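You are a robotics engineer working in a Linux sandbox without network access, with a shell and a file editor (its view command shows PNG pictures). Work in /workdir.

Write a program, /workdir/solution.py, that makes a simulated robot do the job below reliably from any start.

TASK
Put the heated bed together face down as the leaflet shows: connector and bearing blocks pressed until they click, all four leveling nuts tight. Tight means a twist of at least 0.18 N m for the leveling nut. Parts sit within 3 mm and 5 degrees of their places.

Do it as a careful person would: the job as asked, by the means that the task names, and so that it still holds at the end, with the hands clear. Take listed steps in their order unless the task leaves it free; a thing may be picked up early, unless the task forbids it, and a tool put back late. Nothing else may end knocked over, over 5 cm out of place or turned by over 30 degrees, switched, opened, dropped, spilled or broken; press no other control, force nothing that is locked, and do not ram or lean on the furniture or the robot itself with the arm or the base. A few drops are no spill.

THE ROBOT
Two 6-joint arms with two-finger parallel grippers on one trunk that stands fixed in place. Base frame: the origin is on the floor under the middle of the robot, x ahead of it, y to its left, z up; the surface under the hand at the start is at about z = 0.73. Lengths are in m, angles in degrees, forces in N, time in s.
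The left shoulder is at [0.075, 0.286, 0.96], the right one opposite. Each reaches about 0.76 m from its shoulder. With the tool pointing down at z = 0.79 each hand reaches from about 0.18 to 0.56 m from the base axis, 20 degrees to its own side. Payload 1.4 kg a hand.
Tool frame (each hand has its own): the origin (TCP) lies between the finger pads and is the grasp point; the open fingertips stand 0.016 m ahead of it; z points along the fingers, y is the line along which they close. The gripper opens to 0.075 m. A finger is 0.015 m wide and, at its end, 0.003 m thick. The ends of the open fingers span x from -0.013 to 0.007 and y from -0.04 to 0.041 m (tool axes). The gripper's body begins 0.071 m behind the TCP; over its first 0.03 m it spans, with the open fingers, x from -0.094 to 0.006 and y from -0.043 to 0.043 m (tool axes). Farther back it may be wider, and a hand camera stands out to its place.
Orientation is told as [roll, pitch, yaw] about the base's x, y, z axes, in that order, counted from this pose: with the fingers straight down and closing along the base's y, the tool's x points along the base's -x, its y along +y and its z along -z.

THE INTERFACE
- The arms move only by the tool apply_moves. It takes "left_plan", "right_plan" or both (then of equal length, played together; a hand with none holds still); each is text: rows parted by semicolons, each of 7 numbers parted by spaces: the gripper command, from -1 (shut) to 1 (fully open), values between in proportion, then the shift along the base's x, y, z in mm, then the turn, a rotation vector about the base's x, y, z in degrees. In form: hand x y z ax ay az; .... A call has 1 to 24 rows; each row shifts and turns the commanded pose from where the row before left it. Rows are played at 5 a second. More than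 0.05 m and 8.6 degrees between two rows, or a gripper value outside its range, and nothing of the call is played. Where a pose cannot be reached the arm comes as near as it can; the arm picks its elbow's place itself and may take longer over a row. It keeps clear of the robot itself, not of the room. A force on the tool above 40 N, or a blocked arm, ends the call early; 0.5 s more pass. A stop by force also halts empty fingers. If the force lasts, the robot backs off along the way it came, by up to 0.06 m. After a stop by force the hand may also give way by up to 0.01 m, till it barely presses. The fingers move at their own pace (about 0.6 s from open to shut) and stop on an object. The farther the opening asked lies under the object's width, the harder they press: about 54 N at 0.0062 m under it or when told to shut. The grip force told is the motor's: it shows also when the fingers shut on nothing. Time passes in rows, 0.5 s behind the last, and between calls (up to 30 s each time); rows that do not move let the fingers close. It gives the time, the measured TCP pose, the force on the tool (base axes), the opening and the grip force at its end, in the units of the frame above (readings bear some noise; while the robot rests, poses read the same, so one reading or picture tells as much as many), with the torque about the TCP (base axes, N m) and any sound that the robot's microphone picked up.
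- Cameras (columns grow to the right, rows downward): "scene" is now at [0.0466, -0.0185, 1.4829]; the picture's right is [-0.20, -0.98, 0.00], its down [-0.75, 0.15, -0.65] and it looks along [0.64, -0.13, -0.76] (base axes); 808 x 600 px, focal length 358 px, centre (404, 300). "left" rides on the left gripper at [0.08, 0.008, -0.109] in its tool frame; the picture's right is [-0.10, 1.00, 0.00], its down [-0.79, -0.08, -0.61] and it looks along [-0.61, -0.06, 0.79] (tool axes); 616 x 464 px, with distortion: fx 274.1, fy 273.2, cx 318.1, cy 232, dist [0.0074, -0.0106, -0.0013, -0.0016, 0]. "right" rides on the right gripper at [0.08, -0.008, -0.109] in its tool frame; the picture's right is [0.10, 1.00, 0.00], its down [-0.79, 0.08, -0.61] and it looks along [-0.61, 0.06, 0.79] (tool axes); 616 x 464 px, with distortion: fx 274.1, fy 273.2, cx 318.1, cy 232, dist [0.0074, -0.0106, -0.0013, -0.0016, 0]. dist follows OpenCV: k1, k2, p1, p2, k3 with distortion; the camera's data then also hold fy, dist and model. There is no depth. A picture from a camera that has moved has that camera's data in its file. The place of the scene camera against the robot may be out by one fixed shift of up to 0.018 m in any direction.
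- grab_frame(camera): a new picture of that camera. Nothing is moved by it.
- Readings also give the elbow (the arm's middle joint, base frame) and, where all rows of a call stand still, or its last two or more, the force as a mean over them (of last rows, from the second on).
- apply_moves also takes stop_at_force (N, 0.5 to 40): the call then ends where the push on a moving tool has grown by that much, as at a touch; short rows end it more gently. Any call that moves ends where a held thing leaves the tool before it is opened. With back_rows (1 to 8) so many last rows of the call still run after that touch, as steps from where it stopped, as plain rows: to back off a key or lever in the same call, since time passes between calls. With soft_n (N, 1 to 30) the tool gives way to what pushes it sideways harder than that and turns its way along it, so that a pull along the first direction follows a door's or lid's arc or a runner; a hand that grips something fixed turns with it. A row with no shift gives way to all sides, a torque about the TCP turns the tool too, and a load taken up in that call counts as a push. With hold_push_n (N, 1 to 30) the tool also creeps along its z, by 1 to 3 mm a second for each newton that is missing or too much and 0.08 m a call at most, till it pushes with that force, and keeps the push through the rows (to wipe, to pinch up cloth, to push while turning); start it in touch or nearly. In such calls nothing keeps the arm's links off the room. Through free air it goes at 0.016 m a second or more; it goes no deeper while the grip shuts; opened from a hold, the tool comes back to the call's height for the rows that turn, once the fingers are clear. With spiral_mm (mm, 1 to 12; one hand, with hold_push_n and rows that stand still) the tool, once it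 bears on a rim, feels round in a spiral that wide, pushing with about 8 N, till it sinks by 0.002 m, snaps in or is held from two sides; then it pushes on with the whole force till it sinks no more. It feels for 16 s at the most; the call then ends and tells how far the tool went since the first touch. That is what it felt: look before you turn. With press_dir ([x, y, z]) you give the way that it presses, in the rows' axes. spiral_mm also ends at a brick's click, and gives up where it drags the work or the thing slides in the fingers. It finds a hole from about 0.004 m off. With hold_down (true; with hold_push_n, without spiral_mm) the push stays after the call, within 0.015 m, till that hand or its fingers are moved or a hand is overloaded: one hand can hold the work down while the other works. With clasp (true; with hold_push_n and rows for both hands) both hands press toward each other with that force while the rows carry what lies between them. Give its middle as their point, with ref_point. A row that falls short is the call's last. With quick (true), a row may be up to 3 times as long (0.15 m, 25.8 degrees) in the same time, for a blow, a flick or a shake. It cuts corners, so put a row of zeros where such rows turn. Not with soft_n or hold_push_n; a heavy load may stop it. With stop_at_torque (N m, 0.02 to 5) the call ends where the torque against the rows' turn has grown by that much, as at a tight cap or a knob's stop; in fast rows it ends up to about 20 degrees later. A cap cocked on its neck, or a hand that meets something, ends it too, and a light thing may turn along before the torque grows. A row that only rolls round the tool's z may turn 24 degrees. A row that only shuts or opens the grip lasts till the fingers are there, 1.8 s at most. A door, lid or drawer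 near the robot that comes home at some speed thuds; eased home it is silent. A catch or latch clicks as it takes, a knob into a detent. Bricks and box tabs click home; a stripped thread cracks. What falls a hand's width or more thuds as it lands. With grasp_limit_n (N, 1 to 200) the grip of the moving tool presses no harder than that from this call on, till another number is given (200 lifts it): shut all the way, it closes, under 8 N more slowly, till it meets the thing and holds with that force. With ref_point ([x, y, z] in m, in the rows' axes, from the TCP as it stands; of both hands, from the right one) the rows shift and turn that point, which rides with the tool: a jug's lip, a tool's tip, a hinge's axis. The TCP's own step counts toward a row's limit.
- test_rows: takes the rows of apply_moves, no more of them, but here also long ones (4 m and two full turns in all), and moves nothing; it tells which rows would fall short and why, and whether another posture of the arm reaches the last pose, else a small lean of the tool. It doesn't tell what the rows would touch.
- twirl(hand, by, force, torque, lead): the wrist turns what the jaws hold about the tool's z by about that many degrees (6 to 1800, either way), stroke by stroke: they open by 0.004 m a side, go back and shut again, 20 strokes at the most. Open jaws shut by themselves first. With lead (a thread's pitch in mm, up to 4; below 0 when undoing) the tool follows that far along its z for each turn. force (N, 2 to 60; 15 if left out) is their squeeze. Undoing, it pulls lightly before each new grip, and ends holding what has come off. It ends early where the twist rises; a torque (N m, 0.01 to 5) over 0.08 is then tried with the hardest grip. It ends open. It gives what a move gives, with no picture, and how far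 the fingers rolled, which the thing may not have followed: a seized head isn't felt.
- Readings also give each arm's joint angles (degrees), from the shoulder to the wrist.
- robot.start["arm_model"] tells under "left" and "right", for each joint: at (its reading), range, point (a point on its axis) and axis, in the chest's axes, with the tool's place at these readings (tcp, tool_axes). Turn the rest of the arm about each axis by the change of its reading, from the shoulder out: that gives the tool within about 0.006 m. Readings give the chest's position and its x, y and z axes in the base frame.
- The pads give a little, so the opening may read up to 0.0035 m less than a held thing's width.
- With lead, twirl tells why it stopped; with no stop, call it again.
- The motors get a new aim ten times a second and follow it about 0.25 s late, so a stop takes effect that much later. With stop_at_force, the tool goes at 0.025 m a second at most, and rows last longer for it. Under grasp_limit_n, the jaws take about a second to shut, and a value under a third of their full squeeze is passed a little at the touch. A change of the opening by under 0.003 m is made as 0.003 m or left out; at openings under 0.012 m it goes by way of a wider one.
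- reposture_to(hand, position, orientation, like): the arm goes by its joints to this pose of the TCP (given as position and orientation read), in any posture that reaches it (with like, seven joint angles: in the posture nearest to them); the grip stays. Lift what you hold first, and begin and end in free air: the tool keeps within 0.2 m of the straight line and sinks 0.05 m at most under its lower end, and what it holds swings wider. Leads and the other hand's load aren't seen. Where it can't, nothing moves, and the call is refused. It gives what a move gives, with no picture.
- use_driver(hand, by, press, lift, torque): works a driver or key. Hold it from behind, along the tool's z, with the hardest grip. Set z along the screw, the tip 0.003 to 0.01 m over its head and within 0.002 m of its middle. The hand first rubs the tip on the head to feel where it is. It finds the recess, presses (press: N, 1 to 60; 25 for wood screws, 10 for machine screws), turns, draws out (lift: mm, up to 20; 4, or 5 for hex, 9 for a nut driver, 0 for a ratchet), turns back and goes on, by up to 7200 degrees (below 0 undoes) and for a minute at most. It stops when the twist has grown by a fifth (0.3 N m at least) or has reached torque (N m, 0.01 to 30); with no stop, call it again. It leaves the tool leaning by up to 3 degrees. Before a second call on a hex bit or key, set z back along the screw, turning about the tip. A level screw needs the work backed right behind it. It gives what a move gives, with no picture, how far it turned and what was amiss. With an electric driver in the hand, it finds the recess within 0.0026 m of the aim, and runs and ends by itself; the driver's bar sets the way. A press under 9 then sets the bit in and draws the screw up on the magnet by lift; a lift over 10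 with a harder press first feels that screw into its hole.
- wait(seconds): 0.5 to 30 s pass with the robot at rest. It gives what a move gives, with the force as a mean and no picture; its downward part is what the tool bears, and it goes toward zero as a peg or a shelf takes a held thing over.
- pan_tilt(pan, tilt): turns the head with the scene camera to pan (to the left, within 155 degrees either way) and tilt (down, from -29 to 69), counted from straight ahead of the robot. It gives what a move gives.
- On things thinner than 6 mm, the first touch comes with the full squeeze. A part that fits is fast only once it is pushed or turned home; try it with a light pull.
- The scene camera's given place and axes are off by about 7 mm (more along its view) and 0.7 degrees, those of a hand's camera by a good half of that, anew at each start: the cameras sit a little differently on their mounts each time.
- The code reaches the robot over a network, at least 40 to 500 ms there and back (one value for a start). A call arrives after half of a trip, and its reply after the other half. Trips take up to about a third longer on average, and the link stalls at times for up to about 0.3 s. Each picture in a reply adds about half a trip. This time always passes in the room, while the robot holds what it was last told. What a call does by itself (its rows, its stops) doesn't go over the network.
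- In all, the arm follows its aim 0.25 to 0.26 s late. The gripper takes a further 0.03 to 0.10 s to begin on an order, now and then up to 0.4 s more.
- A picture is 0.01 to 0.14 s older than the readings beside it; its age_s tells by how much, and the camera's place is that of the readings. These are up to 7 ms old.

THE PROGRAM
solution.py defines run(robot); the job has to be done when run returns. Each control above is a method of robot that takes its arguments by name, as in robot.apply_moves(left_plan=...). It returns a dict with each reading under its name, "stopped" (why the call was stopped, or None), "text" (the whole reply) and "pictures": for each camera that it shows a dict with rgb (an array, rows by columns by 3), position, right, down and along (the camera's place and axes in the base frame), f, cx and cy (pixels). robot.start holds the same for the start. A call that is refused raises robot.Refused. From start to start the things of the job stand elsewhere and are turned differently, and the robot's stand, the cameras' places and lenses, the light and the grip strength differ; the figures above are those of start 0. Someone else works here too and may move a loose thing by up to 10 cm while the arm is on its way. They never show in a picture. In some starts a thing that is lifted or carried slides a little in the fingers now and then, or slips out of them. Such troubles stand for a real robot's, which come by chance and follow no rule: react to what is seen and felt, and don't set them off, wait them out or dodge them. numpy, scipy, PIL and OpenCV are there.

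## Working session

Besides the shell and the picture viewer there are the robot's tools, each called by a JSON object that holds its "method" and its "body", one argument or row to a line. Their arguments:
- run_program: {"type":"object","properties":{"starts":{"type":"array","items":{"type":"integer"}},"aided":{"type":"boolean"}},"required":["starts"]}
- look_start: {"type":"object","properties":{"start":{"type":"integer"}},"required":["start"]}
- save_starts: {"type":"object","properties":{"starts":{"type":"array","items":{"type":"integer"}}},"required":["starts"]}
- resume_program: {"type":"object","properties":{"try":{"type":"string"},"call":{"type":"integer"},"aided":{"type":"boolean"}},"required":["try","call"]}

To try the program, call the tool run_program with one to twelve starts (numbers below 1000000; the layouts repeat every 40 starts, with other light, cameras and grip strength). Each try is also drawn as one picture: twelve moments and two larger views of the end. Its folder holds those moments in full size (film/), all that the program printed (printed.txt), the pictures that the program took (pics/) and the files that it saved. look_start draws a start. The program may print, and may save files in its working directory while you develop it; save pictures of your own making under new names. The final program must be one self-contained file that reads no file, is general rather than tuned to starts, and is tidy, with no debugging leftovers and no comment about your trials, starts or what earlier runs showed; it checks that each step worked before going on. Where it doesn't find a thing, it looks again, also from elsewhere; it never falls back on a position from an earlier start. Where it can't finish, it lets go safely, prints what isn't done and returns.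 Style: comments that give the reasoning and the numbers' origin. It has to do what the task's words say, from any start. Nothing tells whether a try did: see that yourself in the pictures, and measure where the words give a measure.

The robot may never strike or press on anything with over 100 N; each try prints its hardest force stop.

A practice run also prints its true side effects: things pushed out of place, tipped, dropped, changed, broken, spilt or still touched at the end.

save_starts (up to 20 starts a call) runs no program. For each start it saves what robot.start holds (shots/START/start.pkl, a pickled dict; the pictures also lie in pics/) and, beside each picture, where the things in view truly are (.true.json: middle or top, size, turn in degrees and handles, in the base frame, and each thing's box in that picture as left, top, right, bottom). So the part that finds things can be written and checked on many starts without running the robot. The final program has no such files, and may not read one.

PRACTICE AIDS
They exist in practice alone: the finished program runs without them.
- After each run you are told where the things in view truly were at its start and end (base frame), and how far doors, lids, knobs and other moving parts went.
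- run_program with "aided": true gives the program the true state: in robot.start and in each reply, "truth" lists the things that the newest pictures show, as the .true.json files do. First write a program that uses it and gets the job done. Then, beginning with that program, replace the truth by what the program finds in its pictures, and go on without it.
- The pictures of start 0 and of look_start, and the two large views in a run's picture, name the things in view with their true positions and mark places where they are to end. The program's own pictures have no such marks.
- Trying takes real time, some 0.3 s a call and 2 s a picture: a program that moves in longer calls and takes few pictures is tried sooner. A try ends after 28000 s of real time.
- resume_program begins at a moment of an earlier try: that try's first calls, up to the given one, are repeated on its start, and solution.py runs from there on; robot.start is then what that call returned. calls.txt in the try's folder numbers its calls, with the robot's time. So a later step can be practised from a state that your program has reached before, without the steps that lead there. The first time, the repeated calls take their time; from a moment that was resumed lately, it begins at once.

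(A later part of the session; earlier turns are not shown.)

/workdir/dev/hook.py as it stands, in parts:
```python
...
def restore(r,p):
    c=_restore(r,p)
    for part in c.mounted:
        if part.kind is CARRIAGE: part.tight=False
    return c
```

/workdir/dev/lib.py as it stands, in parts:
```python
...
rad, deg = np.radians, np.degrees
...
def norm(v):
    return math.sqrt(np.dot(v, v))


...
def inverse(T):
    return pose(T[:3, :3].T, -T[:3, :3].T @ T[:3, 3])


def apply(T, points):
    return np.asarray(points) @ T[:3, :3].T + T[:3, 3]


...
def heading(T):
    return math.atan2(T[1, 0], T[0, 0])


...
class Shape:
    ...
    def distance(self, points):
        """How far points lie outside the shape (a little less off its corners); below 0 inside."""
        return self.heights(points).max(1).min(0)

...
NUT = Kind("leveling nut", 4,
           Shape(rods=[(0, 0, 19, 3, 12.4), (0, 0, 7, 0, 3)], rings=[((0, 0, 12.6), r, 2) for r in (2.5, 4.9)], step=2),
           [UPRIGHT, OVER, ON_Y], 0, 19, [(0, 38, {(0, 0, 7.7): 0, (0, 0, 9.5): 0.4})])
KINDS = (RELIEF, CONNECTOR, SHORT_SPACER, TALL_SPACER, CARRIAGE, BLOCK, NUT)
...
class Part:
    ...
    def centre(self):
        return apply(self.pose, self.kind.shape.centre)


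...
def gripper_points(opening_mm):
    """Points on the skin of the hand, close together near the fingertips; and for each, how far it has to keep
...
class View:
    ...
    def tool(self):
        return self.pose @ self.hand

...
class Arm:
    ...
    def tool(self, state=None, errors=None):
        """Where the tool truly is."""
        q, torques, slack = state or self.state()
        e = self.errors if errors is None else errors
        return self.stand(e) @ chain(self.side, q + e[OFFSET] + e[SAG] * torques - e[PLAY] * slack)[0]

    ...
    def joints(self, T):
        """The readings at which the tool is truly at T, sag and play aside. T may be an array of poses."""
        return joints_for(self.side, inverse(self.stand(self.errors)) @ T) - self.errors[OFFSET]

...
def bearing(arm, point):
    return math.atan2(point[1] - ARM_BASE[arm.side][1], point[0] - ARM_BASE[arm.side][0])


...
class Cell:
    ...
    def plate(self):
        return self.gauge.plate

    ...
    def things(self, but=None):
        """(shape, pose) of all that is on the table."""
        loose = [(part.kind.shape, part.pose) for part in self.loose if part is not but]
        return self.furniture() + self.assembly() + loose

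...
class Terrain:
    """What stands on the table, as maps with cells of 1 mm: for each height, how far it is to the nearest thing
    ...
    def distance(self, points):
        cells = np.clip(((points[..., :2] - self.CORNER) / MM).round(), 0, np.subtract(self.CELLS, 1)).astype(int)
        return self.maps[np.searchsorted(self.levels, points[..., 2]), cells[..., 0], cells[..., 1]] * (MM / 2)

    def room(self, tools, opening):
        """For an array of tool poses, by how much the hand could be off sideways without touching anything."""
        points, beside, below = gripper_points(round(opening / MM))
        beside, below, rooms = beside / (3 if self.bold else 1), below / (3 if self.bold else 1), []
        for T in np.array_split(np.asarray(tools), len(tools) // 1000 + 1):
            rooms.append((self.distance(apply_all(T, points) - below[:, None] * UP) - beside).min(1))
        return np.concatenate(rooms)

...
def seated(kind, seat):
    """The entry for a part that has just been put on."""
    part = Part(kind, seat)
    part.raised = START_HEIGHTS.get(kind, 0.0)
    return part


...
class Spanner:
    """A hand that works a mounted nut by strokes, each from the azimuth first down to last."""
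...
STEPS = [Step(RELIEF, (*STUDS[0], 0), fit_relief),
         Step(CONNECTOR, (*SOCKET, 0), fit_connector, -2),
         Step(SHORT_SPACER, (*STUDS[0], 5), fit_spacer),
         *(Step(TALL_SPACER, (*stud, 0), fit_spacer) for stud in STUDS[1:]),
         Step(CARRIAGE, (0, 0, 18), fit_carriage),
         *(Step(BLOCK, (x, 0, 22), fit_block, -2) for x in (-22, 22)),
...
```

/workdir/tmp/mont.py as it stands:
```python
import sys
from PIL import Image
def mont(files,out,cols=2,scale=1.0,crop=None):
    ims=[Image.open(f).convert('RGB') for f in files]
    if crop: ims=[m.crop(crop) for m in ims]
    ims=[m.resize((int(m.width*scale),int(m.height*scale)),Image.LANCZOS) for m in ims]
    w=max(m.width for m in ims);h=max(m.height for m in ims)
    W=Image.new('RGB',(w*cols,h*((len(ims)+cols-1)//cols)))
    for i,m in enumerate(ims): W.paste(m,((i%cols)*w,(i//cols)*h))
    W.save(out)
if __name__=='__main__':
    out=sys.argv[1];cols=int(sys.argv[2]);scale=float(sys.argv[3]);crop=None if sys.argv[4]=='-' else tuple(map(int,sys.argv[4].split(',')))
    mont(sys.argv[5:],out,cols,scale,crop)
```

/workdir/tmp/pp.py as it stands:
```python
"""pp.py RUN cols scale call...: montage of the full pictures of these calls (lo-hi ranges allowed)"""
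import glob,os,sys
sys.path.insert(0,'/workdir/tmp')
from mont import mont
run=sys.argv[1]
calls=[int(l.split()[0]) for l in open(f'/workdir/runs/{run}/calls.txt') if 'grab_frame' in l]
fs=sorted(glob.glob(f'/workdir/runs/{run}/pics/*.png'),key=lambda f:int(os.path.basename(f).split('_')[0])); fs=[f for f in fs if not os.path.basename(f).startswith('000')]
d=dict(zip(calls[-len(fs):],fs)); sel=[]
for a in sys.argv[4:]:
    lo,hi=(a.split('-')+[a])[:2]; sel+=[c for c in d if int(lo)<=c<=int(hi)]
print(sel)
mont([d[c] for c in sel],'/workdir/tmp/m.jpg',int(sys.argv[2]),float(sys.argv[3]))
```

```bash
cd /workdir; sed -n 246,310p runs/043_start98/log.txt | cut -c1-220
```

```text
  press 22 True [-0.1, -0.1, 23.7] [ 0.   0.5  0.4 -0.1  0.4 -0.1] ['snap']
SAVED c08_576 call 576 cpu 64.84
===== 1037.0 bearing block final cost 2.7 right from [240.9 -66.5 742.3] 0.0 to [ 480.2 -162.2  768.8] 0.0 tilts 36.0 36.0 [-5.3  0.  21.3] 32.0 [ 21.  31. 117.  -4. -10. -14.]
  take bearing block 0.66 [ 1.3  1.2  0.  -0.  -0.  -0.3] 0 open 60.2 #580 TRUE-mine [ 0.7  1.2 -0.3] tilt 0 yaw -1
  take bearing block 0.55 [-0.4 -0.2 -0.  -0.   0.  -0.7] 0 open 60.2 #598 TRUE-mine [ 1.1  1.3 -0.3] tilt 0 yaw 0
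  shut 31.7 32.0 34.3
   look 0.6 0  moved [ 0.5 -0.4 -0.  -0.1 -0.   0.4] 0 #601 TRUE-mine [1.5 0.9 0.8] tilt 0 yaw -1
TEXT #602 1073.9 apply_moves ['stopped in row 5 (right hand): the held thing left the tool; the commanded pose is now the measured one']
TROUBLE the bearing block has slipped out of the fingers 1084.2 assemble do mount put_on fit_block feel_top line_up look
  in place? carriage 0.89 [-0.3 -0.1  0.4  0.2 -0.5  0.1] 150 #615 TRUE-mine [0.  0.  0.2] tilt 0 yaw 0
  in place? bearing block 0.02 [-0.8 -0.4 -0.6 -0.4 -0.4  0.1] 199 #617 TRUE-mine [-43.9  -2.5  -0.6] tilt 0 yaw 0
  in place? bearing block 0.03 [ 0.   0.1  0.1  0.7 -0.7  2.9] 173 #619 TRUE-mine [-43.9  -2.5  -0.6] tilt 0 yaw 0
spots bearing block [(0.67, 248, -60)]
alikes [87.1 73.  73.3 70.6] [58.2 57.6 56.5 56.3]
examine bearing block False 0.59 [247.5 -60.  740. ] [246.9 -61.6 742.3] tilt 0.0 #637 TRUE-mine [ 1.1  1.  -0.3] tilt 0 yaw -2
spots leveling nut [(0.94, 388, -305), (0.93, 308, -43), (0.9, 325, -343), (0.88, 270, -163), (0.43, 493, -115), (0.42, 490, 430)]
SAVED c08_637 call 637 cpu 68.82
===== 1126.6 bearing block final cost 3.9 left from [246.9 -61.6 742.3] 0.0 to [ 481.1 -162.9  768.8] 0.0 tilts 42.0 42.0 [-0.  -6.  20.7] 26.0 [-43.  71.  43.  31. -28. -34.]
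  take bearing block 0.71 [-2.4 -0.8  0.  -0.  -0.  -2.5] 0 open 53.4 #644 TRUE-mine [ 3.5  1.8 -0.3] tilt 0 yaw 0
  take bearing block 0.64 [-0.9  0.4  0.   0.  -0.   0.5] 0 open 53.4 #648 TRUE-mine [ 4.4  1.3 -0.3] tilt 0 yaw -0
  shut 25.4 26.0 33.3
   look 0.65 0  moved [ 0.7 -0.4  0.   0.   0.1  0.1] 0 #651 TRUE-mine [3.3 3.3 0.7] tilt 0 yaw -0
   look 0.58 95  moved [-0.  -0.  -4.9 -0.   0.  -0. ] 7 #656 TRUE-mine [-0.5  4.7  3.1] tilt 3 yaw -1
   look 0.57 82  moved [0. 0. 0. 0. 0. 0.] 0 #664 TRUE-mine [-0.4  5.5  2.9] tilt 3 yaw -1
  try 1193.1 looks 2 miss [-0.1  0.   0.   1.2  1.2  0.7] height 1.01
   look 0.58 86 S moved [0. 0. 0. 0. 0. 0.] 0 #666 TRUE-mine [-0.7  5.1  3. ] tilt 2 yaw -1
  at [-1.5  4.   4.   1.1  1.4  0.7] read [-0.9  4.   3. ] [-0.3, 0.2, 2.6]
   depth fix [-0.1  2.9  0.9]
   look 0.53 84  moved [0. 0. 0. 0. 0. 0.] 1 #668 TRUE-mine [-0.   1.6  1. ] tilt 2 yaw -1
   look 0.59 89  moved [-0.   0.   0.4  0.1  0.  -0. ] 0 #682 TRUE-mine [-0.4  1.7  1. ] tilt 4 yaw -0
   look 0.58 92  moved [0. 0. 0. 0. 0. 0.] 0 #690 TRUE-mine [-0.4  1.9  0.8] tilt 4 yaw -1
  try 1227.5 looks 3 miss [-0.3 -0.3  0.   0.5 -0.1 -0.2] height 4.21
   look 0.57 87 S moved [0. 0. 0. 0. 0. 0.] 0 #693 TRUE-mine [0.5 1.9 1.2] tilt 4 yaw -1
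  at [ 0.4 -0.3  1.7  0.8  0.1 -0.5] read [-0.3 -0.3  0.5] [0.4, 1.3, 0.6]
   depth fix [-0.   0.1  0. ]
  press 10 True [1.8, -2.5, 13.5] [-0.1  0.4  0.2  0.   0.3  0. ] []
TEXT #695 1239.0 apply_moves ['stopped in row 3 (left hand): the arm was blocked; the commanded pose is now the measured one']
  press 16 False [-1.1, 0.8, 4.5] [-0.1 -0.3  1.1 -0.9  0.2  0. ] []
TEXT #696 1241.1 apply_moves ['stopped in row 6 (left hand): the arm was blocked; the commanded pose is now the measured one']
  press 22 False [-2.6, 1.9, 1.4] [-0.   0.2  0.1  0.2  0.2  0.1] []
TEXT #697 1243.2 apply_moves ['stopped in row 7 (left hand): the arm was blocked; the commanded pose is now the measured one']
  press 28 False [0.6, 1.3, 5.0] [-0.1  0.2  1.3 -0.6  0.3 -0. ] []
TEXT #698 1245.5 apply_moves ['stopped in row 8 (left hand): the arm was blocked; the commanded pose is now the measured one']
  press 34 False [0.3, -0.1, 6.5] [-0.2 -0.6  3.9 -2.2  0.6 -0.6] []
TEXT #699 1247.8 apply_moves ['stopped in row 8 (left hand): the arm was blocked; the commanded pose is now the measured one']
  press 41 False [0.1, -0.5, 0.2] [-0.4 -2.3  6.7 -4.5  1.2 -1. ] []
   look 0.57 84 S moved [0. 0. 0. 0. 0. 0.] 1 #700 TRUE-mine [-0.3  1.7  1. ] tilt 4 yaw -1
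  at [ 0.3  0.   0.9  3.  -0.3 -1. ] read [ -6.5  -4.2 -10.3] [0.1, -0.5, 0.2]
  loosened 25.1 93 #703 TRUE-mine [-0.9  0.5  1.4] tilt 4 yaw -1
  press 10 True [-2.2, 2.9, 13.3] [-0.   1.4 -1.8  1.9  0.1 -0. ] []
TEXT #705 1257.7 apply_moves ['stopped in row 3 (left hand): the arm was blocked; the commanded pose is now the measured one']
  press 16 False [-1.6, 2.5, 2.8] [ 0.   1.1 -2.   1.6 -0.2  0.2] []
TEXT #706 1259.9 apply_moves ['stopped in row 6 (left hand): the arm was blocked; the commanded pose is now the measured one']
  press 22 False [-1.8, 2.2, 1.7] [ 0.1  0.5 -0.5  0.4 -0.1  0.6] []
TEXT #707 1262.0 apply_moves ['stopped in row 7 (left hand): the arm was blocked; the commanded pose is now the measured one']
  press 28 False [-1.6, 2.2, 0.5] [ 0.1  0.4  0.6 -0.1 -0.   0.4] []
TEXT #708 1264.2 apply_moves ['stopped in row 8 (left hand): the arm was blocked; the commanded pose is now the measured one']
  press 34 False [2.2, -2.9, 6.0] [ 0.  -0.2  3.2 -1.9  0.2 -0.2] []
TEXT #709 1266.5 apply_moves ['stopped in row 8 (left hand): the arm was blocked; the commanded pose is now the measured one']
  press 41 False [2.1, -3.4, 4.5] [-0.2 -1.6  6.3 -4.4  0.9 -0.2] []
   look 0.55 92  moved [-0.  -0.1  1.6 -0.   0.   0. ] 7 #712 TRUE-mine [-1.7  0.4 -0.2] tilt 5 yaw -2
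   look 0.54 91  moved [0. 0. 0. 0. 0. 0.] 0 #719 TRUE-mine [-1.4  1.1 -0.2] tilt 5 yaw -2
  try 1279.9 looks 2 miss [-0.7  0.8  0.   1.6 -0.   1.6] height 3.17
   look 0.54 83 S moved [0. 0. 0. 0. 0. 0.] 0 #721 TRUE-mine [-2.2  1.  -0.8] tilt 5 yaw -2
  at [-0.1  5.6  7.8  1.8 -0.1  1.7] read [-0.6  5.4  7.1] [-4.4, 4.6, 2.3]
```

```bash
cd /workdir; sed -n 310,545p runs/043_start98/log.txt | grep -v "^   look\|stroke\|TEXT.*blocked" | cut -c1-200 | head -150
```

```text
  at [-0.1  5.6  7.8  1.8 -0.1  1.7] read [-0.6  5.4  7.1] [-4.4, 4.6, 2.3]
   depth fix [ 0.1 -2.5 -0.6]
  try 1288.1 looks 2 miss [-0.1 -0.3  0.  -0.1  0.6  1.1] height 4.15
  at [ 2.9 -0.2  4.8  0.7  0.2  0.4] read [2.2 1.4 4.7] [-1.5, 0.9, 0.3]
  try 1309.2 looks 2 miss [0.2 0.4 0.  0.5 1.1 0.7] height 4.9
  at [ 2.6 -0.2  5.2  1.   0.8 -0.1] read [1.4 1.1 4.1] [1.1, -0.9, 0.9]
  try 1344.4 looks 4 miss [-0.1 -0.2 -0.   0.1  0.6  0.3] height 3.89
  at [ 2.9 -0.1  5.   0.8  0.3 -0.2] read [2.3 1.2 4.4] [-1.6, 2.7, 0.2]
  try 1375.9 looks 3 miss [-0.2  0.4  0.   1.   1.4  0.3] height 4.98
  at [ 2.5 -0.1  5.9  1.4  0.6 -0.7] read [1.7 0.7 5.1] [-1.9, 1.0, 1.3]
  try 1404.9 looks 3 miss [ 0.3 -0.2  0.   1.5  0.8  0.2] height 3.28
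  at [ 2.6  0.   5.   1.9  0.7 -0.6] read [1.4 0.3 3.7] [-2.7, 2.5, 1.4]
  try 1445.8 looks 4 miss [-0.2  1.1  0.   0.9  0.6  0.5] height 2.98
  at [ 2.2 -0.6  5.9  1.1  0.1 -0.3] read [ 1.8 -0.2  5.3] [-1.7, 1.6, 1.2]
  try 1473.7 looks 3 miss [-0.1 -0.   0.   1.3  1.   0. ] height 2.47
  at [ 2.   1.   6.1  1.5  0.4 -0.6] read [1.6 1.  5.2] [-5.1, 3.7, 1.4]
  try 1492.8 looks 2 miss [-0.1 -0.4  0.   0.3  1.3 -0. ] height 4.84
  at [ 1.5 -1.2  6.2  0.7  0.8 -0.8] read [ 1.1 -1.1  5.1] [-2.5, 2.2, 1.9]
  try 1514.9 looks 3 miss [-0.   0.1  0.   0.3  1.   0.2] height 5.03
  at [ 2.1  0.   3.6  0.7  1.2 -0.2] read [1.9 0.9 3.4] [-0.9, 1.8, 1.0]
   depth fix [-0.   0.6  0.2]
  press 10 True [2.1, -1.5, 12.9] [-0.1  0.3  0.8 -0.5  0.3  0.2] []
  press 16 False [-1.0, 2.3, 3.4] [-0.1 -0.3  1.4 -1.3  0.1  0.2] []
  press 22 False [-2.2, 3.0, 1.4] [-0.1 -0.   0.7 -0.7  0.   0.7] []
  press 28 False [-1.3, 0.0, 4.1] [-0.1  0.2  1.6 -0.9  0.3  0.7] []
  press 34 False [0.7, 0.1, 4.4] [-0.2 -0.2  2.7 -1.7  0.3  0.3] []
  press 41 False [3.3, -4.5, 4.8] [-0.3 -1.3  5.9 -4.   0.9  0.2] []
  at [ -6.6  -5.4 -13.9   0.4   2.1   0.4] read [ -6.4  -5.2 -13.2] [3.3, -4.5, 4.8]
  try 1550.0 looks 2 miss [1.  0.4 0.  0.9 0.5 0.2] height 2.72
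  at [0.6 4.9 6.8 0.8 0.6 0.2] read [1.1 3.9 4.8] [-4.2, 4.7, 2.2]
   depth fix [ 0.  -1.2 -0.3]
  try 1575.4 looks 3 miss [ 0.3 -0.3  0.  -0.8  0.9 -0.4] height 2.78
  at [ 3.3  0.9  5.9 -0.2  0.3 -1.1] read [2.9 0.7 5.2] [-3.7, 4.0, 1.3]
  try 1597.5 looks 2 miss [ 0.2 -0.1  0.  -0.5  1.4 -0.3] height 5.55
  at [ 2.6  0.2  5.6 -0.2  0.6 -0.9] read [ 2.2 -0.2  4.3] [-0.3, 0.6, 1.1]
  try 1639.3 looks 4 miss [-0.7  0.6  0.  -0.4  1.   0.3] height -0.34
  at [ 2.  -0.3  5.9 -0.3  0.6 -0.4] read [ 1.5 -0.5  3.8] [-1.6, 1.2, 2.2]
  try 1657.5 looks 2 miss [-0.1  0.6  0.  -0.1  1.6 -0.2] height 5.26
  at [ 2.2  1.8  6.   0.6  0.8 -0.7] read [2.7 2.3 5.4] [1.5, -1.1, 1.8]
  try 1678.7 looks 2 miss [-0.1 -0.2  0.  -0.1  1.1 -0. ] height 5.85
  at [ 3.6  0.9  5.9  0.4  0.3 -0.8] read [3.2 1.2 4.8] [-2.6, 4.0, 0.8]
  try 1700.9 looks 2 miss [-0.4 -0.3 -0.   0.1  1.1 -0.7] height 3.6
  at [ 1.9 -1.   5.9  0.4  0.6 -1.6] read [ 1.7 -1.5  5.1] [-3.2, 4.0, 0.4]
  try 1720.4 looks 2 miss [-0.  -0.2  0.   0.   1.5 -0.4] height 2.69
  at [ 3.7  1.1  5.8  0.6  0.7 -1.2] read [3.1 2.2 5.4] [-0.2, 0.3, 2.1]
  try 1746.1 looks 4 miss [-0.9  0.7  0.   0.8  0.9 -0.3] height 2.1
  at [ 1.3  0.6  5.9  1.2  0.4 -0.8] read [1.  0.5 5. ] [-3.1, 2.9, 1.9]
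  try 1765.6 looks 2 miss [-0.2  0.   0.   0.3  0.4 -0.1] height 5.08
  at [ 2.7  0.2  1.5  0.5  0.3 -0.2] read [2.4 0.2 0.9] [-3.5, 3.2, 1.7]
   depth fix [-0.   0.7  0.2]
  press 10 True [1.0, -1.2, 13.8] [-0.1  0.4  0.3 -0.2  0.2  0.2] []
  press 16 False [-0.6, 1.4, 4.4] [-0.  -0.2  0.9 -1.   0.1  0.3] []
  press 22 False [-0.1, 0.8, 2.3] [ 0.1  0.1  0.8 -0.7 -0.1  1.2] ['snap']
SAVED c09_1024 call 1024 cpu 141.2
===== 1153.8 leveling nut final cost 1.14 right from [307.5 -41.  748.2] 0.0 to [ 399.2 -114.   773.8] 0.0 tilts 18.0 18.0 [-3.6  0.  18.6] 38.0 [ 29.  31. 111.  19.   1.   4.]
  take leveling nut 0.66 [ 1.   0.4  0.   0.  -0.  -0. ] 64 open 65.8 #1031 TRUE-mine [ 0.2 -0.7 -0.2] tilt 0 yaw -0
  take leveling nut 0.67 [ 0.  -0.7  0.   0.  -0.   0.1] 60 open 65.8 #1035 TRUE-mine [ 0.1 -0.5 -0.2] tilt 0 yaw -0
  shut 36.5 38.0 34.5
  try 1822.1 looks 2 miss [-0.2 -0.7  0.   0.2  0.3 -0.2] height 4.29
  at [-0.4  4.   8.3  0.1  0.1 -0.1] read [-0.7  4.   6.9] [-2.3, -1.8, 4.8]
   depth fix [-0.6 -0.4  0.5]
  try 1834.7 looks 2 miss [ 0.6 -0.3  0.  -1.2  0.2  0.3] height 4.54
  at [ 0.2 -0.1  5.  -0.2  0.6 -0.9] read [-0.4  1.3  4.3] [-1.9, -1.5, 4.8]
   depth fix [-0. -0.  0.]
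  spanner right 2.49 tilt 17.0 az 85.0 -85.0
  nut 1861.8 0.66 63 [ 0.3  0.4  4.8 -0.1 -0.3 -0. ] gap [ -1.5  -0.8 -14. ] #1066 TRUE-mine [-0.3 -0.   5. ] tilt 0 yaw -0
  nut 1870.8 0.62 62 [ 0.4  0.2  5.2 -0.3  0.3 -0. ] gap [ 0.4 -0.3  2.9] #1073 TRUE-mine [-0.3 -0.   5. ] tilt 0 yaw -0
  nut 1899.6 0.63 66 [ 0.3  0.2  4.7 -0.1  0.1 -0. ] gap [-0.7 -1.  -0.1] #1086 TRUE-mine [-0.3 -0.   5. ] tilt 0 yaw -0
  nut 1919.8 0.62 64 [ 0.3  0.3  4.1 -0.5 -0.2 -0. ] gap [-0.7 -1.9  0.1] #1094 TRUE-mine [-0.3 -0.   4. ] tilt 0 yaw -0
  nut 1940.8 0.62 66 [ 0.3  0.2  3.9 -0.2 -0.1 -0. ] gap [-1.7 -0.7 -0.1] #1102 TRUE-mine [-0.3 -0.   4. ] tilt 0 yaw -0
  nut 1962.8 0.65 68 [ 0.3  0.4  3.4 -0.  -0.3 -0. ] gap [-0.9 -0.7 -0. ] #1110 TRUE-mine [0.7 1.  3. ] tilt 0 yaw -0
  nut 1984.3 0.64 67 [ 0.4  0.3  2.9 -0.3 -0.3 -0. ] gap [-1.3 -0.9 -0.5] #1118 TRUE-mine [0.7 1.  3. ] tilt 0 yaw -0
  nut 2004.7 0.63 67 [ 0.3  0.4  2.7  0.2 -0.3 -0. ] gap [-2.  -2.1 -0.5] #1126 TRUE-mine [ 0.7 -0.   3. ] tilt 0 yaw -0
  nut 2028.0 0.62 65 [ 0.3  0.4  2.3 -0.1 -0.3  0. ] gap [-1.4 -1.  -0. ] #1135 TRUE-mine [0.7 1.  2. ] tilt 0 yaw -0
  nut 2049.5 0.62 69 [ 0.2  0.4  1.8 -0.4 -0.  -0. ] gap [-1.7 -1.4 -1. ] #1143 TRUE-mine [0.7 1.  2. ] tilt 0 yaw -0
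  nut 2069.9 0.6 69 [ 0.3  0.4  1.5 -0.3 -0.  -0. ] gap [-0.5 -0.5 -0. ] #1151 TRUE-mine [ 0.7 -0.   2. ] tilt 0 yaw -0
  nut 2089.9 0.61 64 [ 0.4  0.3  1.3 -0.  -0.3 -0. ] gap [-1.3 -1.1 -0.8] #1159 TRUE-mine [ 0.7 -0.   1. ] tilt 0 yaw -0
  nut 2111.4 0.6 65 [ 0.3  0.3  0.9 -0.3 -0.4 -0. ] gap [-0.9 -1.5  0.3] #1167 TRUE-mine [-1.2 -1.   1. ] tilt 0 yaw -0
  nut 2130.9 0.59 64 [ 0.3  0.2  0.5  0.1 -0.4 -0. ] gap [-0.6 -0.4  0.2] #1175 TRUE-mine [-0.2 -1.   0. ] tilt 0 yaw -0
TEXT #1177 2138.8 apply_moves ['stopped in row 20 (right hand): the torque grew by the amount asked; the commanded pose is now the measured one']
  nut 2151.7 0.59 63 [ 0.3  0.4 -0.  -0.1 -0.3 -0. ] gap [  1.4  -1.2 -12.7] #1184 TRUE-mine [-0.2 -1.   0. ] tilt 0 yaw -0
  nut 2161.2 0.6 64 [ 0.3  0.4  0.1 -0.1 -0.3 -0. ] gap [-0.5  0.1  0.5] #1191 TRUE-mine [-0.2 -1.   0. ] tilt 0 yaw -0
  twist 8.0 -5.64 [1.6, 0.2, 14.0] [0.2, -0.14, 0.25] 0.06
  twist 11.67 -9.12 [1.7, 0.1, 15.1] [0.11, -0.07, 0.32] 0.06
  twist 13.67 -11.37 [0.7, 0.2, 14.8] [0.12, -0.05, 0.24] 0.06
  twist 17.67 -15.3 [1.5, 0.3, 14.8] [0.15, 0.02, 0.35] 0.06
  twist 19.67 -16.84 [-0.4, -0.3, 14.4] [0.29, -0.48, 0.32] 0.06
  twist 21.67 -19.17 [0.9, -0.3, 14.9] [0.08, 0.06, 0.35] 0.06
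  twist 23.67 -21.0 [1.3, -0.4, 13.8] [0.13, 0.06, 0.38] 0.06
  twist 25.67 -23.05 [1.4, -0.6, 14.7] [0.03, 0.18, 0.4] 0.06
SAVED c10_1203 call 1203 cpu 158.73
===== 2178.2 leveling nut final cost 1.2 right from [ 386.9 -305.5  748.2] 0.0 to [ 508.8 -108.8  773.8] 0.0 tilts 18.0 18.0 [-3.6  0.  18.6] 38.0 [24. 50. 76. 35. -2. -5.]
  take leveling nut 0.56 [-2.1 -3.6 -0.  -0.  -0.  -0.1] 113 open 65.8 #1208 TRUE-mine [-0.8 -0.8 -0.2] tilt 0 yaw 0
  take leveling nut 0.53 [ 0.   0.4  0.  -0.  -0.  -0. ] 101 open 65.8 #1212 TRUE-mine [-0.6 -0.7 -0.2] tilt 0 yaw -0
  shut 36.6 38.0 35.0
  try 2209.3 looks 2 miss [ 0.1  0.6  0.   0.9 -0.3  0.2] height 5.43
  at [-0.   5.1  9.   1.1 -0.5  0.2] read [0.1 5.1 7.4] [-3.1, -1.3, 5.0]
   depth fix [ 0.  0. -0.]
  try 2225.7 looks 3 miss [-0.6 -0.1  0.  -0.7  0.5  0.9] height 4.99
  at [ 0.1 -0.3  5.3 -0.3  0.2  0.8] read [0.2 0.4 4.1] [-2.5, 0.3, 3.3]
   depth fix [-0. -0.  0.]
  spanner right 2.87 tilt 17.0 az 85.0 -85.0
  nut 2249.9 0.76 79 [ 0.1  0.3  4.8 -0.2 -0.8  0. ] gap [  0.3  -1.8 -14.8] #1246 TRUE-mine [-0.   0.2  5. ] tilt 0 yaw -0
  nut 2268.3 0.74 73 [ 0.1  0.3  4.9 -0.1 -0.2 -0. ] gap [ 1.2 -0.8  6.5] #1260 TRUE-mine [-0.   0.2  5. ] tilt 0 yaw -0
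  nut 2291.9 0.75 74 [ 0.1  0.1  4.4 -0.  -0.9  0. ] gap [-1.3 -1.5 -1.2] #1269 TRUE-mine [-0.   0.2  5. ] tilt 0 yaw -0
  nut 2314.5 0.75 76 [ 0.1 -0.   4.2 -0.3 -0.7 -0. ] gap [-0.8 -0.5 -1.3] #1279 TRUE-mine [-0.   0.2  4. ] tilt 0 yaw -0
  nut 2338.6 0.76 72 [ 0.1  0.2  3.6 -0.3 -0.6 -0. ] gap [-1.2 -2.5 -1.7] #1288 TRUE-mine [-0.  -0.8  4. ] tilt 0 yaw -0
  nut 2359.9 0.73 80 [ 0.2  0.   3.4 -0.1 -0.6 -0. ] gap [-1.4 -0.4 -1.3] #1297 TRUE-mine [-0.  -0.8  4. ] tilt 0 yaw -0
  nut 2384.3 0.76 73 [ 0.2  0.   3.  -0.4 -0.5 -0. ] gap [-1.5 -1.  -1.8] #1306 TRUE-mine [ 1.  -0.8  3. ] tilt 0 yaw -0
  nut 2408.3 0.75 77 [ 0.1 -0.   2.5 -0.5 -0.6 -0. ] gap [-0.3 -1.9 -2. ] #1316 TRUE-mine [ 1.  -0.8  3. ] tilt 0 yaw -0
  nut 2433.2 0.74 83 [ 0.2  0.2  2.  -0.1 -0.6 -0. ] gap [-3.3 -2.4 -2.4] #1326 TRUE-mine [ 1.  -0.8  2. ] tilt 0 yaw -0
  nut 2458.3 0.74 81 [ 0.   0.2  1.8 -0.1 -0.5  0. ] gap [-0.8 -1.6 -2.1] #1336 TRUE-mine [ 1.  -0.8  2. ] tilt 0 yaw -0
  nut 2487.4 0.74 90 [ 0.1  0.2  1.3 -0.2 -0.6 -0. ] gap [-1.3 -1.4 -2.1] #1349 TRUE-mine [-1.   0.1  2. ] tilt 0 yaw -0
TEXT #1356 2507.2 apply_moves ['heard: pop']
TEXT #1357 2508.6 apply_moves ['heard: snap']
  nut 2508.6 0.22 None [ 0.3  0.2  2.1 -0.2  0.1  0. ] gap [-2.1  3.5 -1.5] #1358 TRUE-mine [-0.5 -0.8  1. ] tilt 0 yaw -0
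TROUBLE the bed plate is not to be made out 2548.6 assemble take_stock check_plate
TROUBLE the bed plate is not to be made out 2587.7 assemble take_stock check_plate
TROUBLE the bed plate is not to be made out 2627.0 assemble take_stock check_plate
```

```bash
cd /workdir; sed -n 1345,1385p runs/043_start98/calls.txt | tr '\n' ';' | cut -c1-1200; echo; python3 tmp/pp.py 043_start98 3 0.8 1349-1385; tail -22 runs/043_start98/gauge.txt | cut -c1-160; grep -n "250[0-9]\.\|24[89][0-9]\." runs/043_start98/pulses.txt | tail -5
```

```text
1345 2479.7 s apply_moves;1346 2480.7 s reposture_to;1347 2486.2 s apply_moves;1348 2487.4 s apply_moves;1349 2487.7 s grab_frame;1350 2489.8 s apply_moves;1351 2491.4 s apply_moves;1352 2497.8 s apply_moves;1353 2499.1 s apply_moves;1354 2500.7 s apply_moves;1355 2501.7 s reposture_to;1356 2507.2 s apply_moves;1357 2508.6 s apply_moves;1358 2508.9 s grab_frame;1359 2511.8 s apply_moves;1360 2513.8 s apply_moves;1361 2514.1 s grab_frame;1362 2520.7 s apply_moves;1363 2520.9 s grab_frame;1364 2523.8 s apply_moves;1365 2524.1 s grab_frame;1366 2530.6 s apply_moves;1367 2530.9 s grab_frame;1368 2533.2 s pan_tilt;1369 2538.2 s apply_moves;1370 2538.5 s grab_frame;1371 2542.9 s apply_moves;1372 2543.2 s grab_frame;1373 2548.6 s apply_moves;1374 2548.9 s grab_frame;1375 2552.1 s apply_moves;1376 2553.9 s apply_moves;1377 2554.2 s grab_frame;1378 2560.8 s apply_moves;1379 2561.1 s grab_frame;1380 2563.6 s apply_moves;1381 2563.9 s grab_frame;1382 2570.6 s apply_moves;1383 2570.8 s grab_frame;1384 2573.2 s pan_tilt;1385 2577.4 s apply_moves;

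[1349, 1358, 1361, 1363, 1365, 1367, 1370, 1372, 1374, 1377, 1379, 1381, 1383]
right 2831.7  True 201 37 158 blur 72.08 chi 0.45 [-2.2 -0.1 -0.2 -0.  -0.6  0.4] 5 
right 2831.7  True 201 38 143 blur 72.08 chi 0.45 [28.8 -3.  -5.4  0.2 -4.3  3.2] 5 drawn
right 2838.8  True 203 28 150 blur 72.1 chi 0.17 [ 0.1 -0.  -0.2 -0.   0.4 -0.3] 0 
right 2838.8  True 203 30 175 blur 72.1 chi 0.37 [16.7 12.  15.5 -0.   1.5 -1.1] 0 drawn
right 2838.8  True 203 28 150 blur 72.12 chi 0.17 [ 0.1 -0.  -0.2 -0.   0.4 -0.3] 5 
right 2838.8  True 203 43 177 blur 72.12 chi 0.3 [17.6 11.7 15.2 -0.   1.6 -1.2] 5 drawn
right 2841.7  True 204 37 156 blur 74.2 chi 0.15 [-1.5 -0.7 -0.8 -0.  -0.1  0.1] 0 
right 2841.7  True 204 37 174 blur 74.2 chi 0.58 [18.  12.3 15.7 -0.1  2.7 -2. ] 0 drawn
right 2841.7  True 204 37 156 blur 74.21 chi 0.15 [-1.5 -0.7 -0.8 -0.  -0.1  0.1] 5 
right 2841.7  True 204 34 178 blur 74.21 chi 0.36 [18.6 12.2 15.8 -0.1  2.9 -2.1] 5 drawn
right 2848.7  True 200 42 164 blur 73.59 chi 0.23 [-1.9  0.1  0.  -0.  -0.5  0.4] 0 
right 2848.7  True 200 40 151 blur 73.59 chi 0.69 [27.2 -5.7 -9.   0.1 -3.3  2.4] 0 drawn
right 2848.7  True 200 42 164 blur 73.6 chi 0.23 [-1.9  0.1  0.  -0.  -0.5  0.4] 5 
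right 2848.7  True 200 41 153 blur 73.6 chi 0.5 [ 26.5  -7.2 -10.8   0.1  -2.8   2.1] 5 drawn
right 2860.3  True 196 40 155 blur 75.88 chi 0.03 [-0.9 -0.6 -0.9  0.  -0.7  0.5] 0 
right 2860.3  True 196 39 143 blur 75.88 chi 0.64 [28.9 -4.  -6.1  0.1 -4.6  3.4] 0 drawn
right 2860.3  True 196 40 155 blur 75.89 chi 0.03 [-0.9 -0.6 -0.9  0.  -0.7  0.5] 5 
right 2860.3  True 196 31 139 blur 75.89 chi 0.43 [29.2 -4.6 -7.1  0.1 -3.7  2.7] 5 drawn
right 2866.0  True 222 41 183 blur 75.84 chi 0.36 [-1.8  0.5  1.2 -0.1  0.4 -0.1] 0 
right 2866.0  True 222 57 175 blur 75.84 chi 0.53 [-14.9   8.2  23.6   0.   -1.    0.4] 0 drawn
right 2866.0  True 222 41 183 blur 75.85 chi 0.36 [-1.8  0.5  1.2 -0.1  0.4 -0.1] 5 
right 2866.0  True 222 56 176 blur 75.85 chi 0.45 [-14.9   8.2  23.6   0.   -1.    0.4] 5 drawn
880:anchor right 2480.7 [-0.  0. -0.  0. -0. -0.]
884:anchor right 2501.7 [-0.1 -0.   0.   0.   0.  -0.1]
```

View /workdir/tmp/m.jpg

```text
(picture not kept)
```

```bash
cd /workdir; cat src/85_nuts.py
```

```text
# ---------------------------------------------------------------------------
# The nuts: six turns of 0.8 mm, then tight. The tool's roll axis passes 44 mm
# beside the fingertips, so a turn of the upright hand takes the whole arm along,
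# whose friction drags the plate about. Tilted by 15 degrees, the wrist stays over
# the nut, and only its soft joints move.
# ---------------------------------------------------------------------------

NUT_WIDTH, STROKE_OPENING, THREAD_LENGTH = 38 * MM, 48 * MM, START_HEIGHTS[NUT]
TIGHT = 0.30  # N m over the wrist's own friction; the task asks 0.18, and the reading is good to about 0.05


def turn_about(arm, centre, angle, drop, **options):
    """Turns the tool about the vertical through the centre, lowering it at once by drop, as far as the arm
    reaches. False if it was stopped."""
    start, way = arm.tool(), [arm.q]
    for t in eased(int(abs(angle) / rad(6.7)) + 1):
        q = arm.solve(shifted(turned(start, rot_z(angle * t), centre), -drop * min(1, 4 * t) * UP), -RESERVE)
        if q is None:
            break
        way.append(q)
    return arm.glide(way[1:] or way, **options)


def fit_nut(hold, seat):
    """Onto the stud's tip, and a first turn in the grip that carried it, so that it stays when that opens."""
    start_on(hold, seat, feel_top(hold, seat, 9), 2.7, 1.6, (0.6, 1.5, 30))
    arm, centre = hold.arm, (hold.cell.plate @ seat)[:3, 3]
    turns = -rad(np.arange(0, 46, 5))
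    rooms = Terrain(hold.cell.things()).room([turned(arm.tool(), rot_z(a), centre) for a in turns], NUT_WIDTH)
    turn_about(arm, centre, turns[max(np.cumprod(rooms > MM).sum() - 1, 0)], 3 * MM)


class Spanner:
    """A hand that works a mounted nut by strokes, each from the azimuth first down to last."""

    def __init__(self, cell, nut):
        self.cell, self.nut, self.terrain = cell, nut, Terrain(cell.things())
        best = (np.inf,)
        for arm, tilt in itertools.product(cell.arms.values(), rad([12, 17, 22, 27, 33])):
            azimuths = bearing(arm, self.seat) + rad(np.arange(-150, 151, 5))
            tools = np.array([self.tool(azimuth, tilt, 0) for azimuth in azimuths])
            room = self.terrain.room(tools, STROKE_OPENING)
            costs = np.where(room > 1.5 * MM, posture_costs(arm, tools) + 2 * np.exp(-room / (3 * MM)), np.inf)
            for last, n in itertools.product(range(len(costs)), range(6, 38, 2)):
                if last + n < len(costs):
                    cost = costs[last:last + n + 1].max() + 60 / n + ((tilt - rad(16)) / rad(12)) ** 2
                    best = min(best, (cost, arm, tilt, azimuths[last + n], azimuths[last]), key=lambda b: b[0])
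        if not np.isfinite(best[0]):
            raise Trouble("no hand has room to turn the leveling nut")
        _, self.arm, self.tilt, self.first, self.last = best
        self.friction = []  # the twist that was read at the ends of free strokes
        P('  spanner', self.arm.side, best[0], 'tilt', deg(self.tilt), 'az', deg(self.first - bearing(self.arm, self.seat)), deg(self.last - bearing(self.arm, self.seat)))  #D

    @property
    def seat(self):
        return apply(self.cell.plate, self.nut.pose[:3, 3])

    def tool(self, azimuth, tilt=None, height=None):
        """The fingertips reach 3.5 mm past the middle of the nut's rim, and a little less far the more the hand is
        tilted, which keeps their corners off the carriage."""
        tilt, height = tilt or self.tilt, self.nut.raised if height is None else height
        R = tool_axes(azimuth, tilt)
        return pose(R, self.seat + (height + 7.7 * MM + max(tilt - rad(17), 0) * 8 * MM) * UP - 12.5 * MM * R[:, 2])

    def azimuth(self):
        ahead = heading(self.arm.tool() @ pose(POINTING_DOWN))
        middle = (self.first + self.last) / 2
        return middle + (ahead - middle + np.pi) % (2 * np.pi) - np.pi

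    def look(self):
        """Measures the plate, which a stroke may have pushed, and how high the nut still is."""
        cell, nut = self.cell, self.nut
        cell.gauge.loosen(1.5 * MM, rad(1.5))
        view = cell.look(self.arm, at_plate=True)
        seat = cell.plate @ nut.pose
        sight = Sight(view, NUT, cell.assembly(but=nut))
        expected = shifted(seat, nut.raised * UP)
        T, score = refine([sight], expected, spread((0.3, 0.3, 1), 0.5), reaches=(6, 4, 3, 2, 1.5))
        P('  nut', self.arm.reply['time'], score, view.on_plate, mmdeg(difference(T, seat)), 'gap', mmdeg(self.arm.gap(self.tool(self.azimuth()), TCP))[:3], truth_gap(cell, Part(NUT, seat))); shot(view, NUT, T, f'{score:.2f} {view.on_plate}')  #D
        if score < (0.25 if view.on_plate else 0.5):
            raise Trouble("the leveling nut or the plate is not where it should be")
        nut.raised = float(np.clip(T[2, 3] - seat[2, 3], 0, THREAD_LENGTH + MM))

    def approach(self, azimuth):
        self.cell.use(self.arm).set_opening(STROKE_OPENING, 12)
        hover_over(self.arm, self.terrain, self.tool(azimuth), STROKE_OPENING, 14 * MM)
        self.look()
        descend(self.arm, self.tool(azimuth), 4 * MM)

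    def grip_at(self, azimuth, squeeze):
        """Goes round the nut with open fingers, and takes hold of it."""
        arm, start = self.arm, self.azimuth()
        arm.anchor(arm.q)  # long turns leave the robot's command a few tenths of a mm off each time
        shares = eased(int(abs(azimuth - start) / rad(7)) + 1)
        arm.glide([arm.reach(self.tool(start + (azimuth - start) * t)) for t in shares])
        self.look()
        arm.aim(self.tool(azimuth), TCP, (2 * MM, rad(3), rad(15)), (-1 * MM, 1.5 * MM), 4)
        arm.set_opening(0, squeeze)
        if not grips_it(arm, NUT_WIDTH):
            raise Trouble("the fingers did not get hold of the leveling nut")

    def stroke(self):
        """Turns the nut on in a light grip. False if it met resistance."""
        arm = self.arm
        self.grip_at(self.first, 12)
        free = turn_about(arm, self.seat, self.last - self.azimuth(), 1.5 * MM, stop_at_torque=0.12)
        P('  stroke', free, deg(self.azimuth() - self.last), arm.reading('force'), arm.reading('wrist_torque'))  #D
        if free:
            self.friction.append(arm.reading("wrist_torque")[2])
        arm.set_opening(STROKE_OPENING)
        return free

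    def undo(self):
        """A stroke the other way, for a nut that has begun askew."""
        self.grip_at(self.last, FIRM)
        turn_about(self.arm, self.seat, self.first - self.azimuth(), 0)
        self.arm.set_opening(STROKE_OPENING)

    def tighten(self):
        """Turns on, bearing down with 10 N so that the plate does not turn along, until the twist is enough.
        That rises by about 0.012 N m a degree, and no step goes over half the way. False if the stroke ends first."""
        arm, friction = self.arm, np.clip(np.median(self.friction or [0.1]), 0.04, 0.12)
        self.look()
        settle(arm, self.tool(self.azimuth()))
        arm.set_opening(0, FIRM)
        start, angle, tight = arm.tool(), rad(8), 0
        down, end = arm.strain(-10 * UP, apply(inverse(start), self.seat)), self.azimuth() - self.last + rad(10)
        while tight < 2 and angle < end:  # a single reading may be noise
            q = arm.solve(turned(start, rot_z(-angle), self.seat), -RESERVE)
            if q is None or not arm.play([q + down] * 2) or not grips_it(arm, NUT_WIDTH):
                break
            P('  twist', deg(angle), deg(difference(arm.tool(), start)[5]), arm.reading('force'), arm.reading('wrist_torque'), friction)  #D
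            lacking = friction + TIGHT - arm.reading("wrist_torque")[2]
            tight += lacking < 0
            angle += rad(np.clip(lacking / 0.03, 2, 8))
        arm.play([arm.q + down / 2, arm.q])
        arm.set_opening(STROKE_OPENING, 12)
        return tight == 2


def screw_down(cell, nut):
    spanner, binds = Spanner(cell, nut), 0
    spanner.approach(spanner.first)
    for _ in range(int(12 * 2 * np.pi / (spanner.first - spanner.last))):  # twice the turns that the thread takes
        if spanner.stroke():
            binds = 0
            continue
        binds += 1
        rise(spanner.arm, 20 * MM)
        spanner.approach(spanner.first)
        if nut.raised < THREAD_LENGTH / 2 and spanner.tighten():
            nut.raised, nut.tight = 0.0, True
            rise(spanner.arm, 35 * MM)
            cell.gauge.loosen(2 * MM, rad(2))
            return
        if nut.raised > THREAD_LENGTH / 2 and binds % 3 == 0:
            spanner.undo()
            spanner.undo()
    raise Trouble("the leveling nut does not get tight")
```

```bash
cd /workdir; cat > tmp/t98.py <<'E'
exec(open('/workdir/tmp/rl.py').read())
cell=restore(None,'/workdir/runs/043_start98/c10_1203.pkl')
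print((cell.plate[:3,3]*1e3).round(),deg(heading(cell.plate)))
nut=seated(NUT,STEPS[10].seat); cell.mounted.append(nut); cell.loose=[p for p in cell.loose if norm(p.centre[:2]-(0.387,-0.305))>0.02]
s=Spanner(cell,nut); arm=s.arm; b=bearing(arm,s.seat)
others=[(sh,T) for sh,T in cell.things() if not (sh is NUT.shape and norm(T[:3,3]-s.seat)<0.01)]
terr=Terrain(others)
pts=gripper_points(48)[0]
for az in np.arange(-100,101,10):
    T=s.tool(b+rad(az),s.tilt,0.0013); w=apply(T,pts)
    d=[(sh.distance(apply(inverse(P_),w)).min(),i,sh.distance(apply(inverse(P_),w)).argmin()) for i,(sh,P_) in enumerate(others)]
    names={id(k.shape):k.name for k in KINDS}; d=sorted(x for x in d if names.get(id(others[x[1]][0]),'')!='carriage')[:2]
    print(az,'room',(terr.room([s.tool(b+rad(az),s.tilt,0)],0.048)[0]*1e3).round(1),[(round(x*1e3,1),names.get(id(others[i][0]),'other'),(pts[j]*1e3).round().tolist()) for x,i,j in d],deg(arm.joints(T)).round())
E
OMP_NUM_THREADS=1 timeout 550 python3 -u tmp/t98.py; sed -n 505,541p runs/043_start98/log.txt | grep "stroke" | cut -c1-150; tail -60 runs/043_start98/glides.txt | head -0; grep -c . runs/043_start98/glides.txt
```

```text
[ 456. -166.  749.] 2.5183737412838805
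-100 room 14.2 [(np.float64(10.8), 'bearing block', [-29.0, -29.0, -3.0]), (np.float64(11.5), 'connector', [7.0, -29.0, 10.0])] [  25.   61.   55.   66.  -17. -102.]
-90 room 10.2 [(np.float64(7.9), 'bearing block', [-29.0, -29.0, -3.0]), (np.float64(11.5), 'connector', [7.0, -29.0, 10.0])] [ 25.  60.  58.  62. -17. -91.]
-80 room 10.2 [(np.float64(7.9), 'bearing block', [-29.0, -29.0, -3.0]), (np.float64(12.6), 'connector', [7.0, -29.0, 10.0])] [ 25.  58.  61.  57. -17. -81.]
-70 room 11.9 [(np.float64(9.7), 'bearing block', [-19.0, -28.0, 6.0]), (np.float64(14.6), 'connector', [7.0, -29.0, 10.0])] [ 25.  56.  64.  53. -16. -70.]
-60 room 13.5 [(np.float64(9.4), 'bearing block', [-15.0, -32.0, -9.0]), (np.float64(16.0), 'tall spacer', [-0.0, -24.0, 16.0])] [ 25.  55.  67.  49. -15. -60.]
-50 room 12.5 [(np.float64(11.2), 'bearing block', [-4.0, -33.0, -9.0]), (np.float64(16.2), 'tall spacer', [-2.0, 24.0, 13.0])] [ 25.  54.  69.  45. -13. -50.]
-40 room 10.2 [(np.float64(8.5), 'bearing block', [-4.0, -33.0, -9.0]), (np.float64(16.0), 'tall spacer', [-2.0, -24.0, 13.0])] [ 25.  53.  71.  42. -11. -39.]
-30 room 6.7 [(np.float64(6.9), 'bearing block', [7.0, -35.0, -9.0]), (np.float64(16.0), 'tall spacer', [-2.0, 24.0, 13.0])] [ 24.  52.  73.  40.  -9. -29.]
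-20 room 8.7 [(np.float64(8.2), 'bearing block', [7.0, -35.0, -9.0]), (np.float64(16.1), 'tall spacer', [-2.0, -24.0, 13.0])] [ 24.  52.  74.  38.  -6. -20.]
-10 room 13.7 [(np.float64(12.9), 'bearing block', [7.0, -37.0, -16.0]), (np.float64(15.9), 'tall spacer', [-0.0, 24.0, 16.0])] [ 24.  51.  74.  37.  -3. -10.]
0 room 20.5 [(np.float64(15.2), 'bearing block', [7.0, -24.0, -16.0]), (np.float64(16.3), 'tall spacer', [-2.0, -24.0, 13.0])] [24. 51. 74. 36. -0.  0.]
10 room 21.0 [(np.float64(16.1), 'tall spacer', [-0.0, 24.0, 16.0]), (np.float64(18.1), 'bearing block', [7.0, -24.0, -24.0])] [24. 51. 74. 37.  3. 10.]
20 room 21.0 [(np.float64(15.3), 'connector', [7.0, 30.0, 6.0]), (np.float64(16.3), 'tall spacer', [-2.0, 24.0, 13.0])] [23. 52. 74. 38.  6. 20.]
30 room 21.0 [(np.float64(14.3), 'connector', [7.0, 29.0, 10.0]), (np.float64(16.0), 'tall spacer', [-0.0, -24.0, 16.0])] [23. 52. 72. 40.  8. 30.]
40 room 21.0 [(np.float64(12.4), 'connector', [7.0, 29.0, 10.0]), (np.float64(16.2), 'tall spacer', [-2.0, 24.0, 13.0])] [23. 53. 71. 42. 11. 40.]
50 room 21.0 [(np.float64(11.5), 'connector', [7.0, 29.0, 10.0]), (np.float64(16.0), 'tall spacer', [-2.0, -24.0, 13.0])] [23. 54. 69. 45. 13. 50.]
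60 room 21.0 [(np.float64(11.5), 'connector', [7.0, 29.0, 10.0]), (np.float64(16.0), 'tall spacer', [-2.0, 24.0, 13.0])] [23. 55. 67. 49. 14. 60.]
70 room 21.0 [(np.float64(12.2), 'connector', [7.0, 29.0, 10.0]), (np.float64(16.1), 'tall spacer', [-2.0, -24.0, 13.0])] [23. 56. 64. 53. 16. 70.]
80 room 19.2 [(np.float64(13.0), 'connector', [-7.0, 27.0, 16.0]), (np.float64(15.9), 'tall spacer', [-0.0, 24.0, 16.0])] [23. 58. 61. 57. 16. 81.]
90 room 14.2 [(np.float64(12.6), 'bearing block', [7.0, 37.0, -16.0]), (np.float64(13.0), 'connector', [-7.0, 27.0, 16.0])] [23. 60. 58. 62. 17. 91.]
100 room 10.2 [(np.float64(9.8), 'bearing block', [7.0, 37.0, -16.0]), (np.float64(13.6), 'connector', [-11.0, 27.0, 13.0])] [ 23.  61.  54.  67.  16. 102.]
  stroke True 0.67 [-3.7, -2.3, -0.6] [0.03, 0.06, 0.05]
  stroke True 0.67 [-5.3, -2.8, 0.2] [0.05, -0.01, 0.07]
  stroke True 0.56 [-4.4, -1.2, -0.4] [0.03, -0.1, 0.04]
  stroke True 0.6 [-4.0, -0.4, -0.1] [-0.05, 0.22, 0.01]
  stroke True 0.5 [-5.5, -1.8, -1.0] [0.02, -0.03, 0.06]
  stroke True 0.65 [-4.5, -1.6, -1.0] [0.0, 0.11, 0.05]
  stroke True 0.69 [-5.4, -3.6, -0.4] [0.12, -0.14, 0.07]
  stroke True 0.52 [-4.5, -1.3, -0.2] [-0.08, 0.14, 0.05]
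  stroke True 0.74 [-2.9, -1.6, 0.0] [0.0, 0.11, 0.05]
  stroke True 0.37 [-5.5, -2.6, 0.9] [0.08, -0.17, 0.03]
367
```

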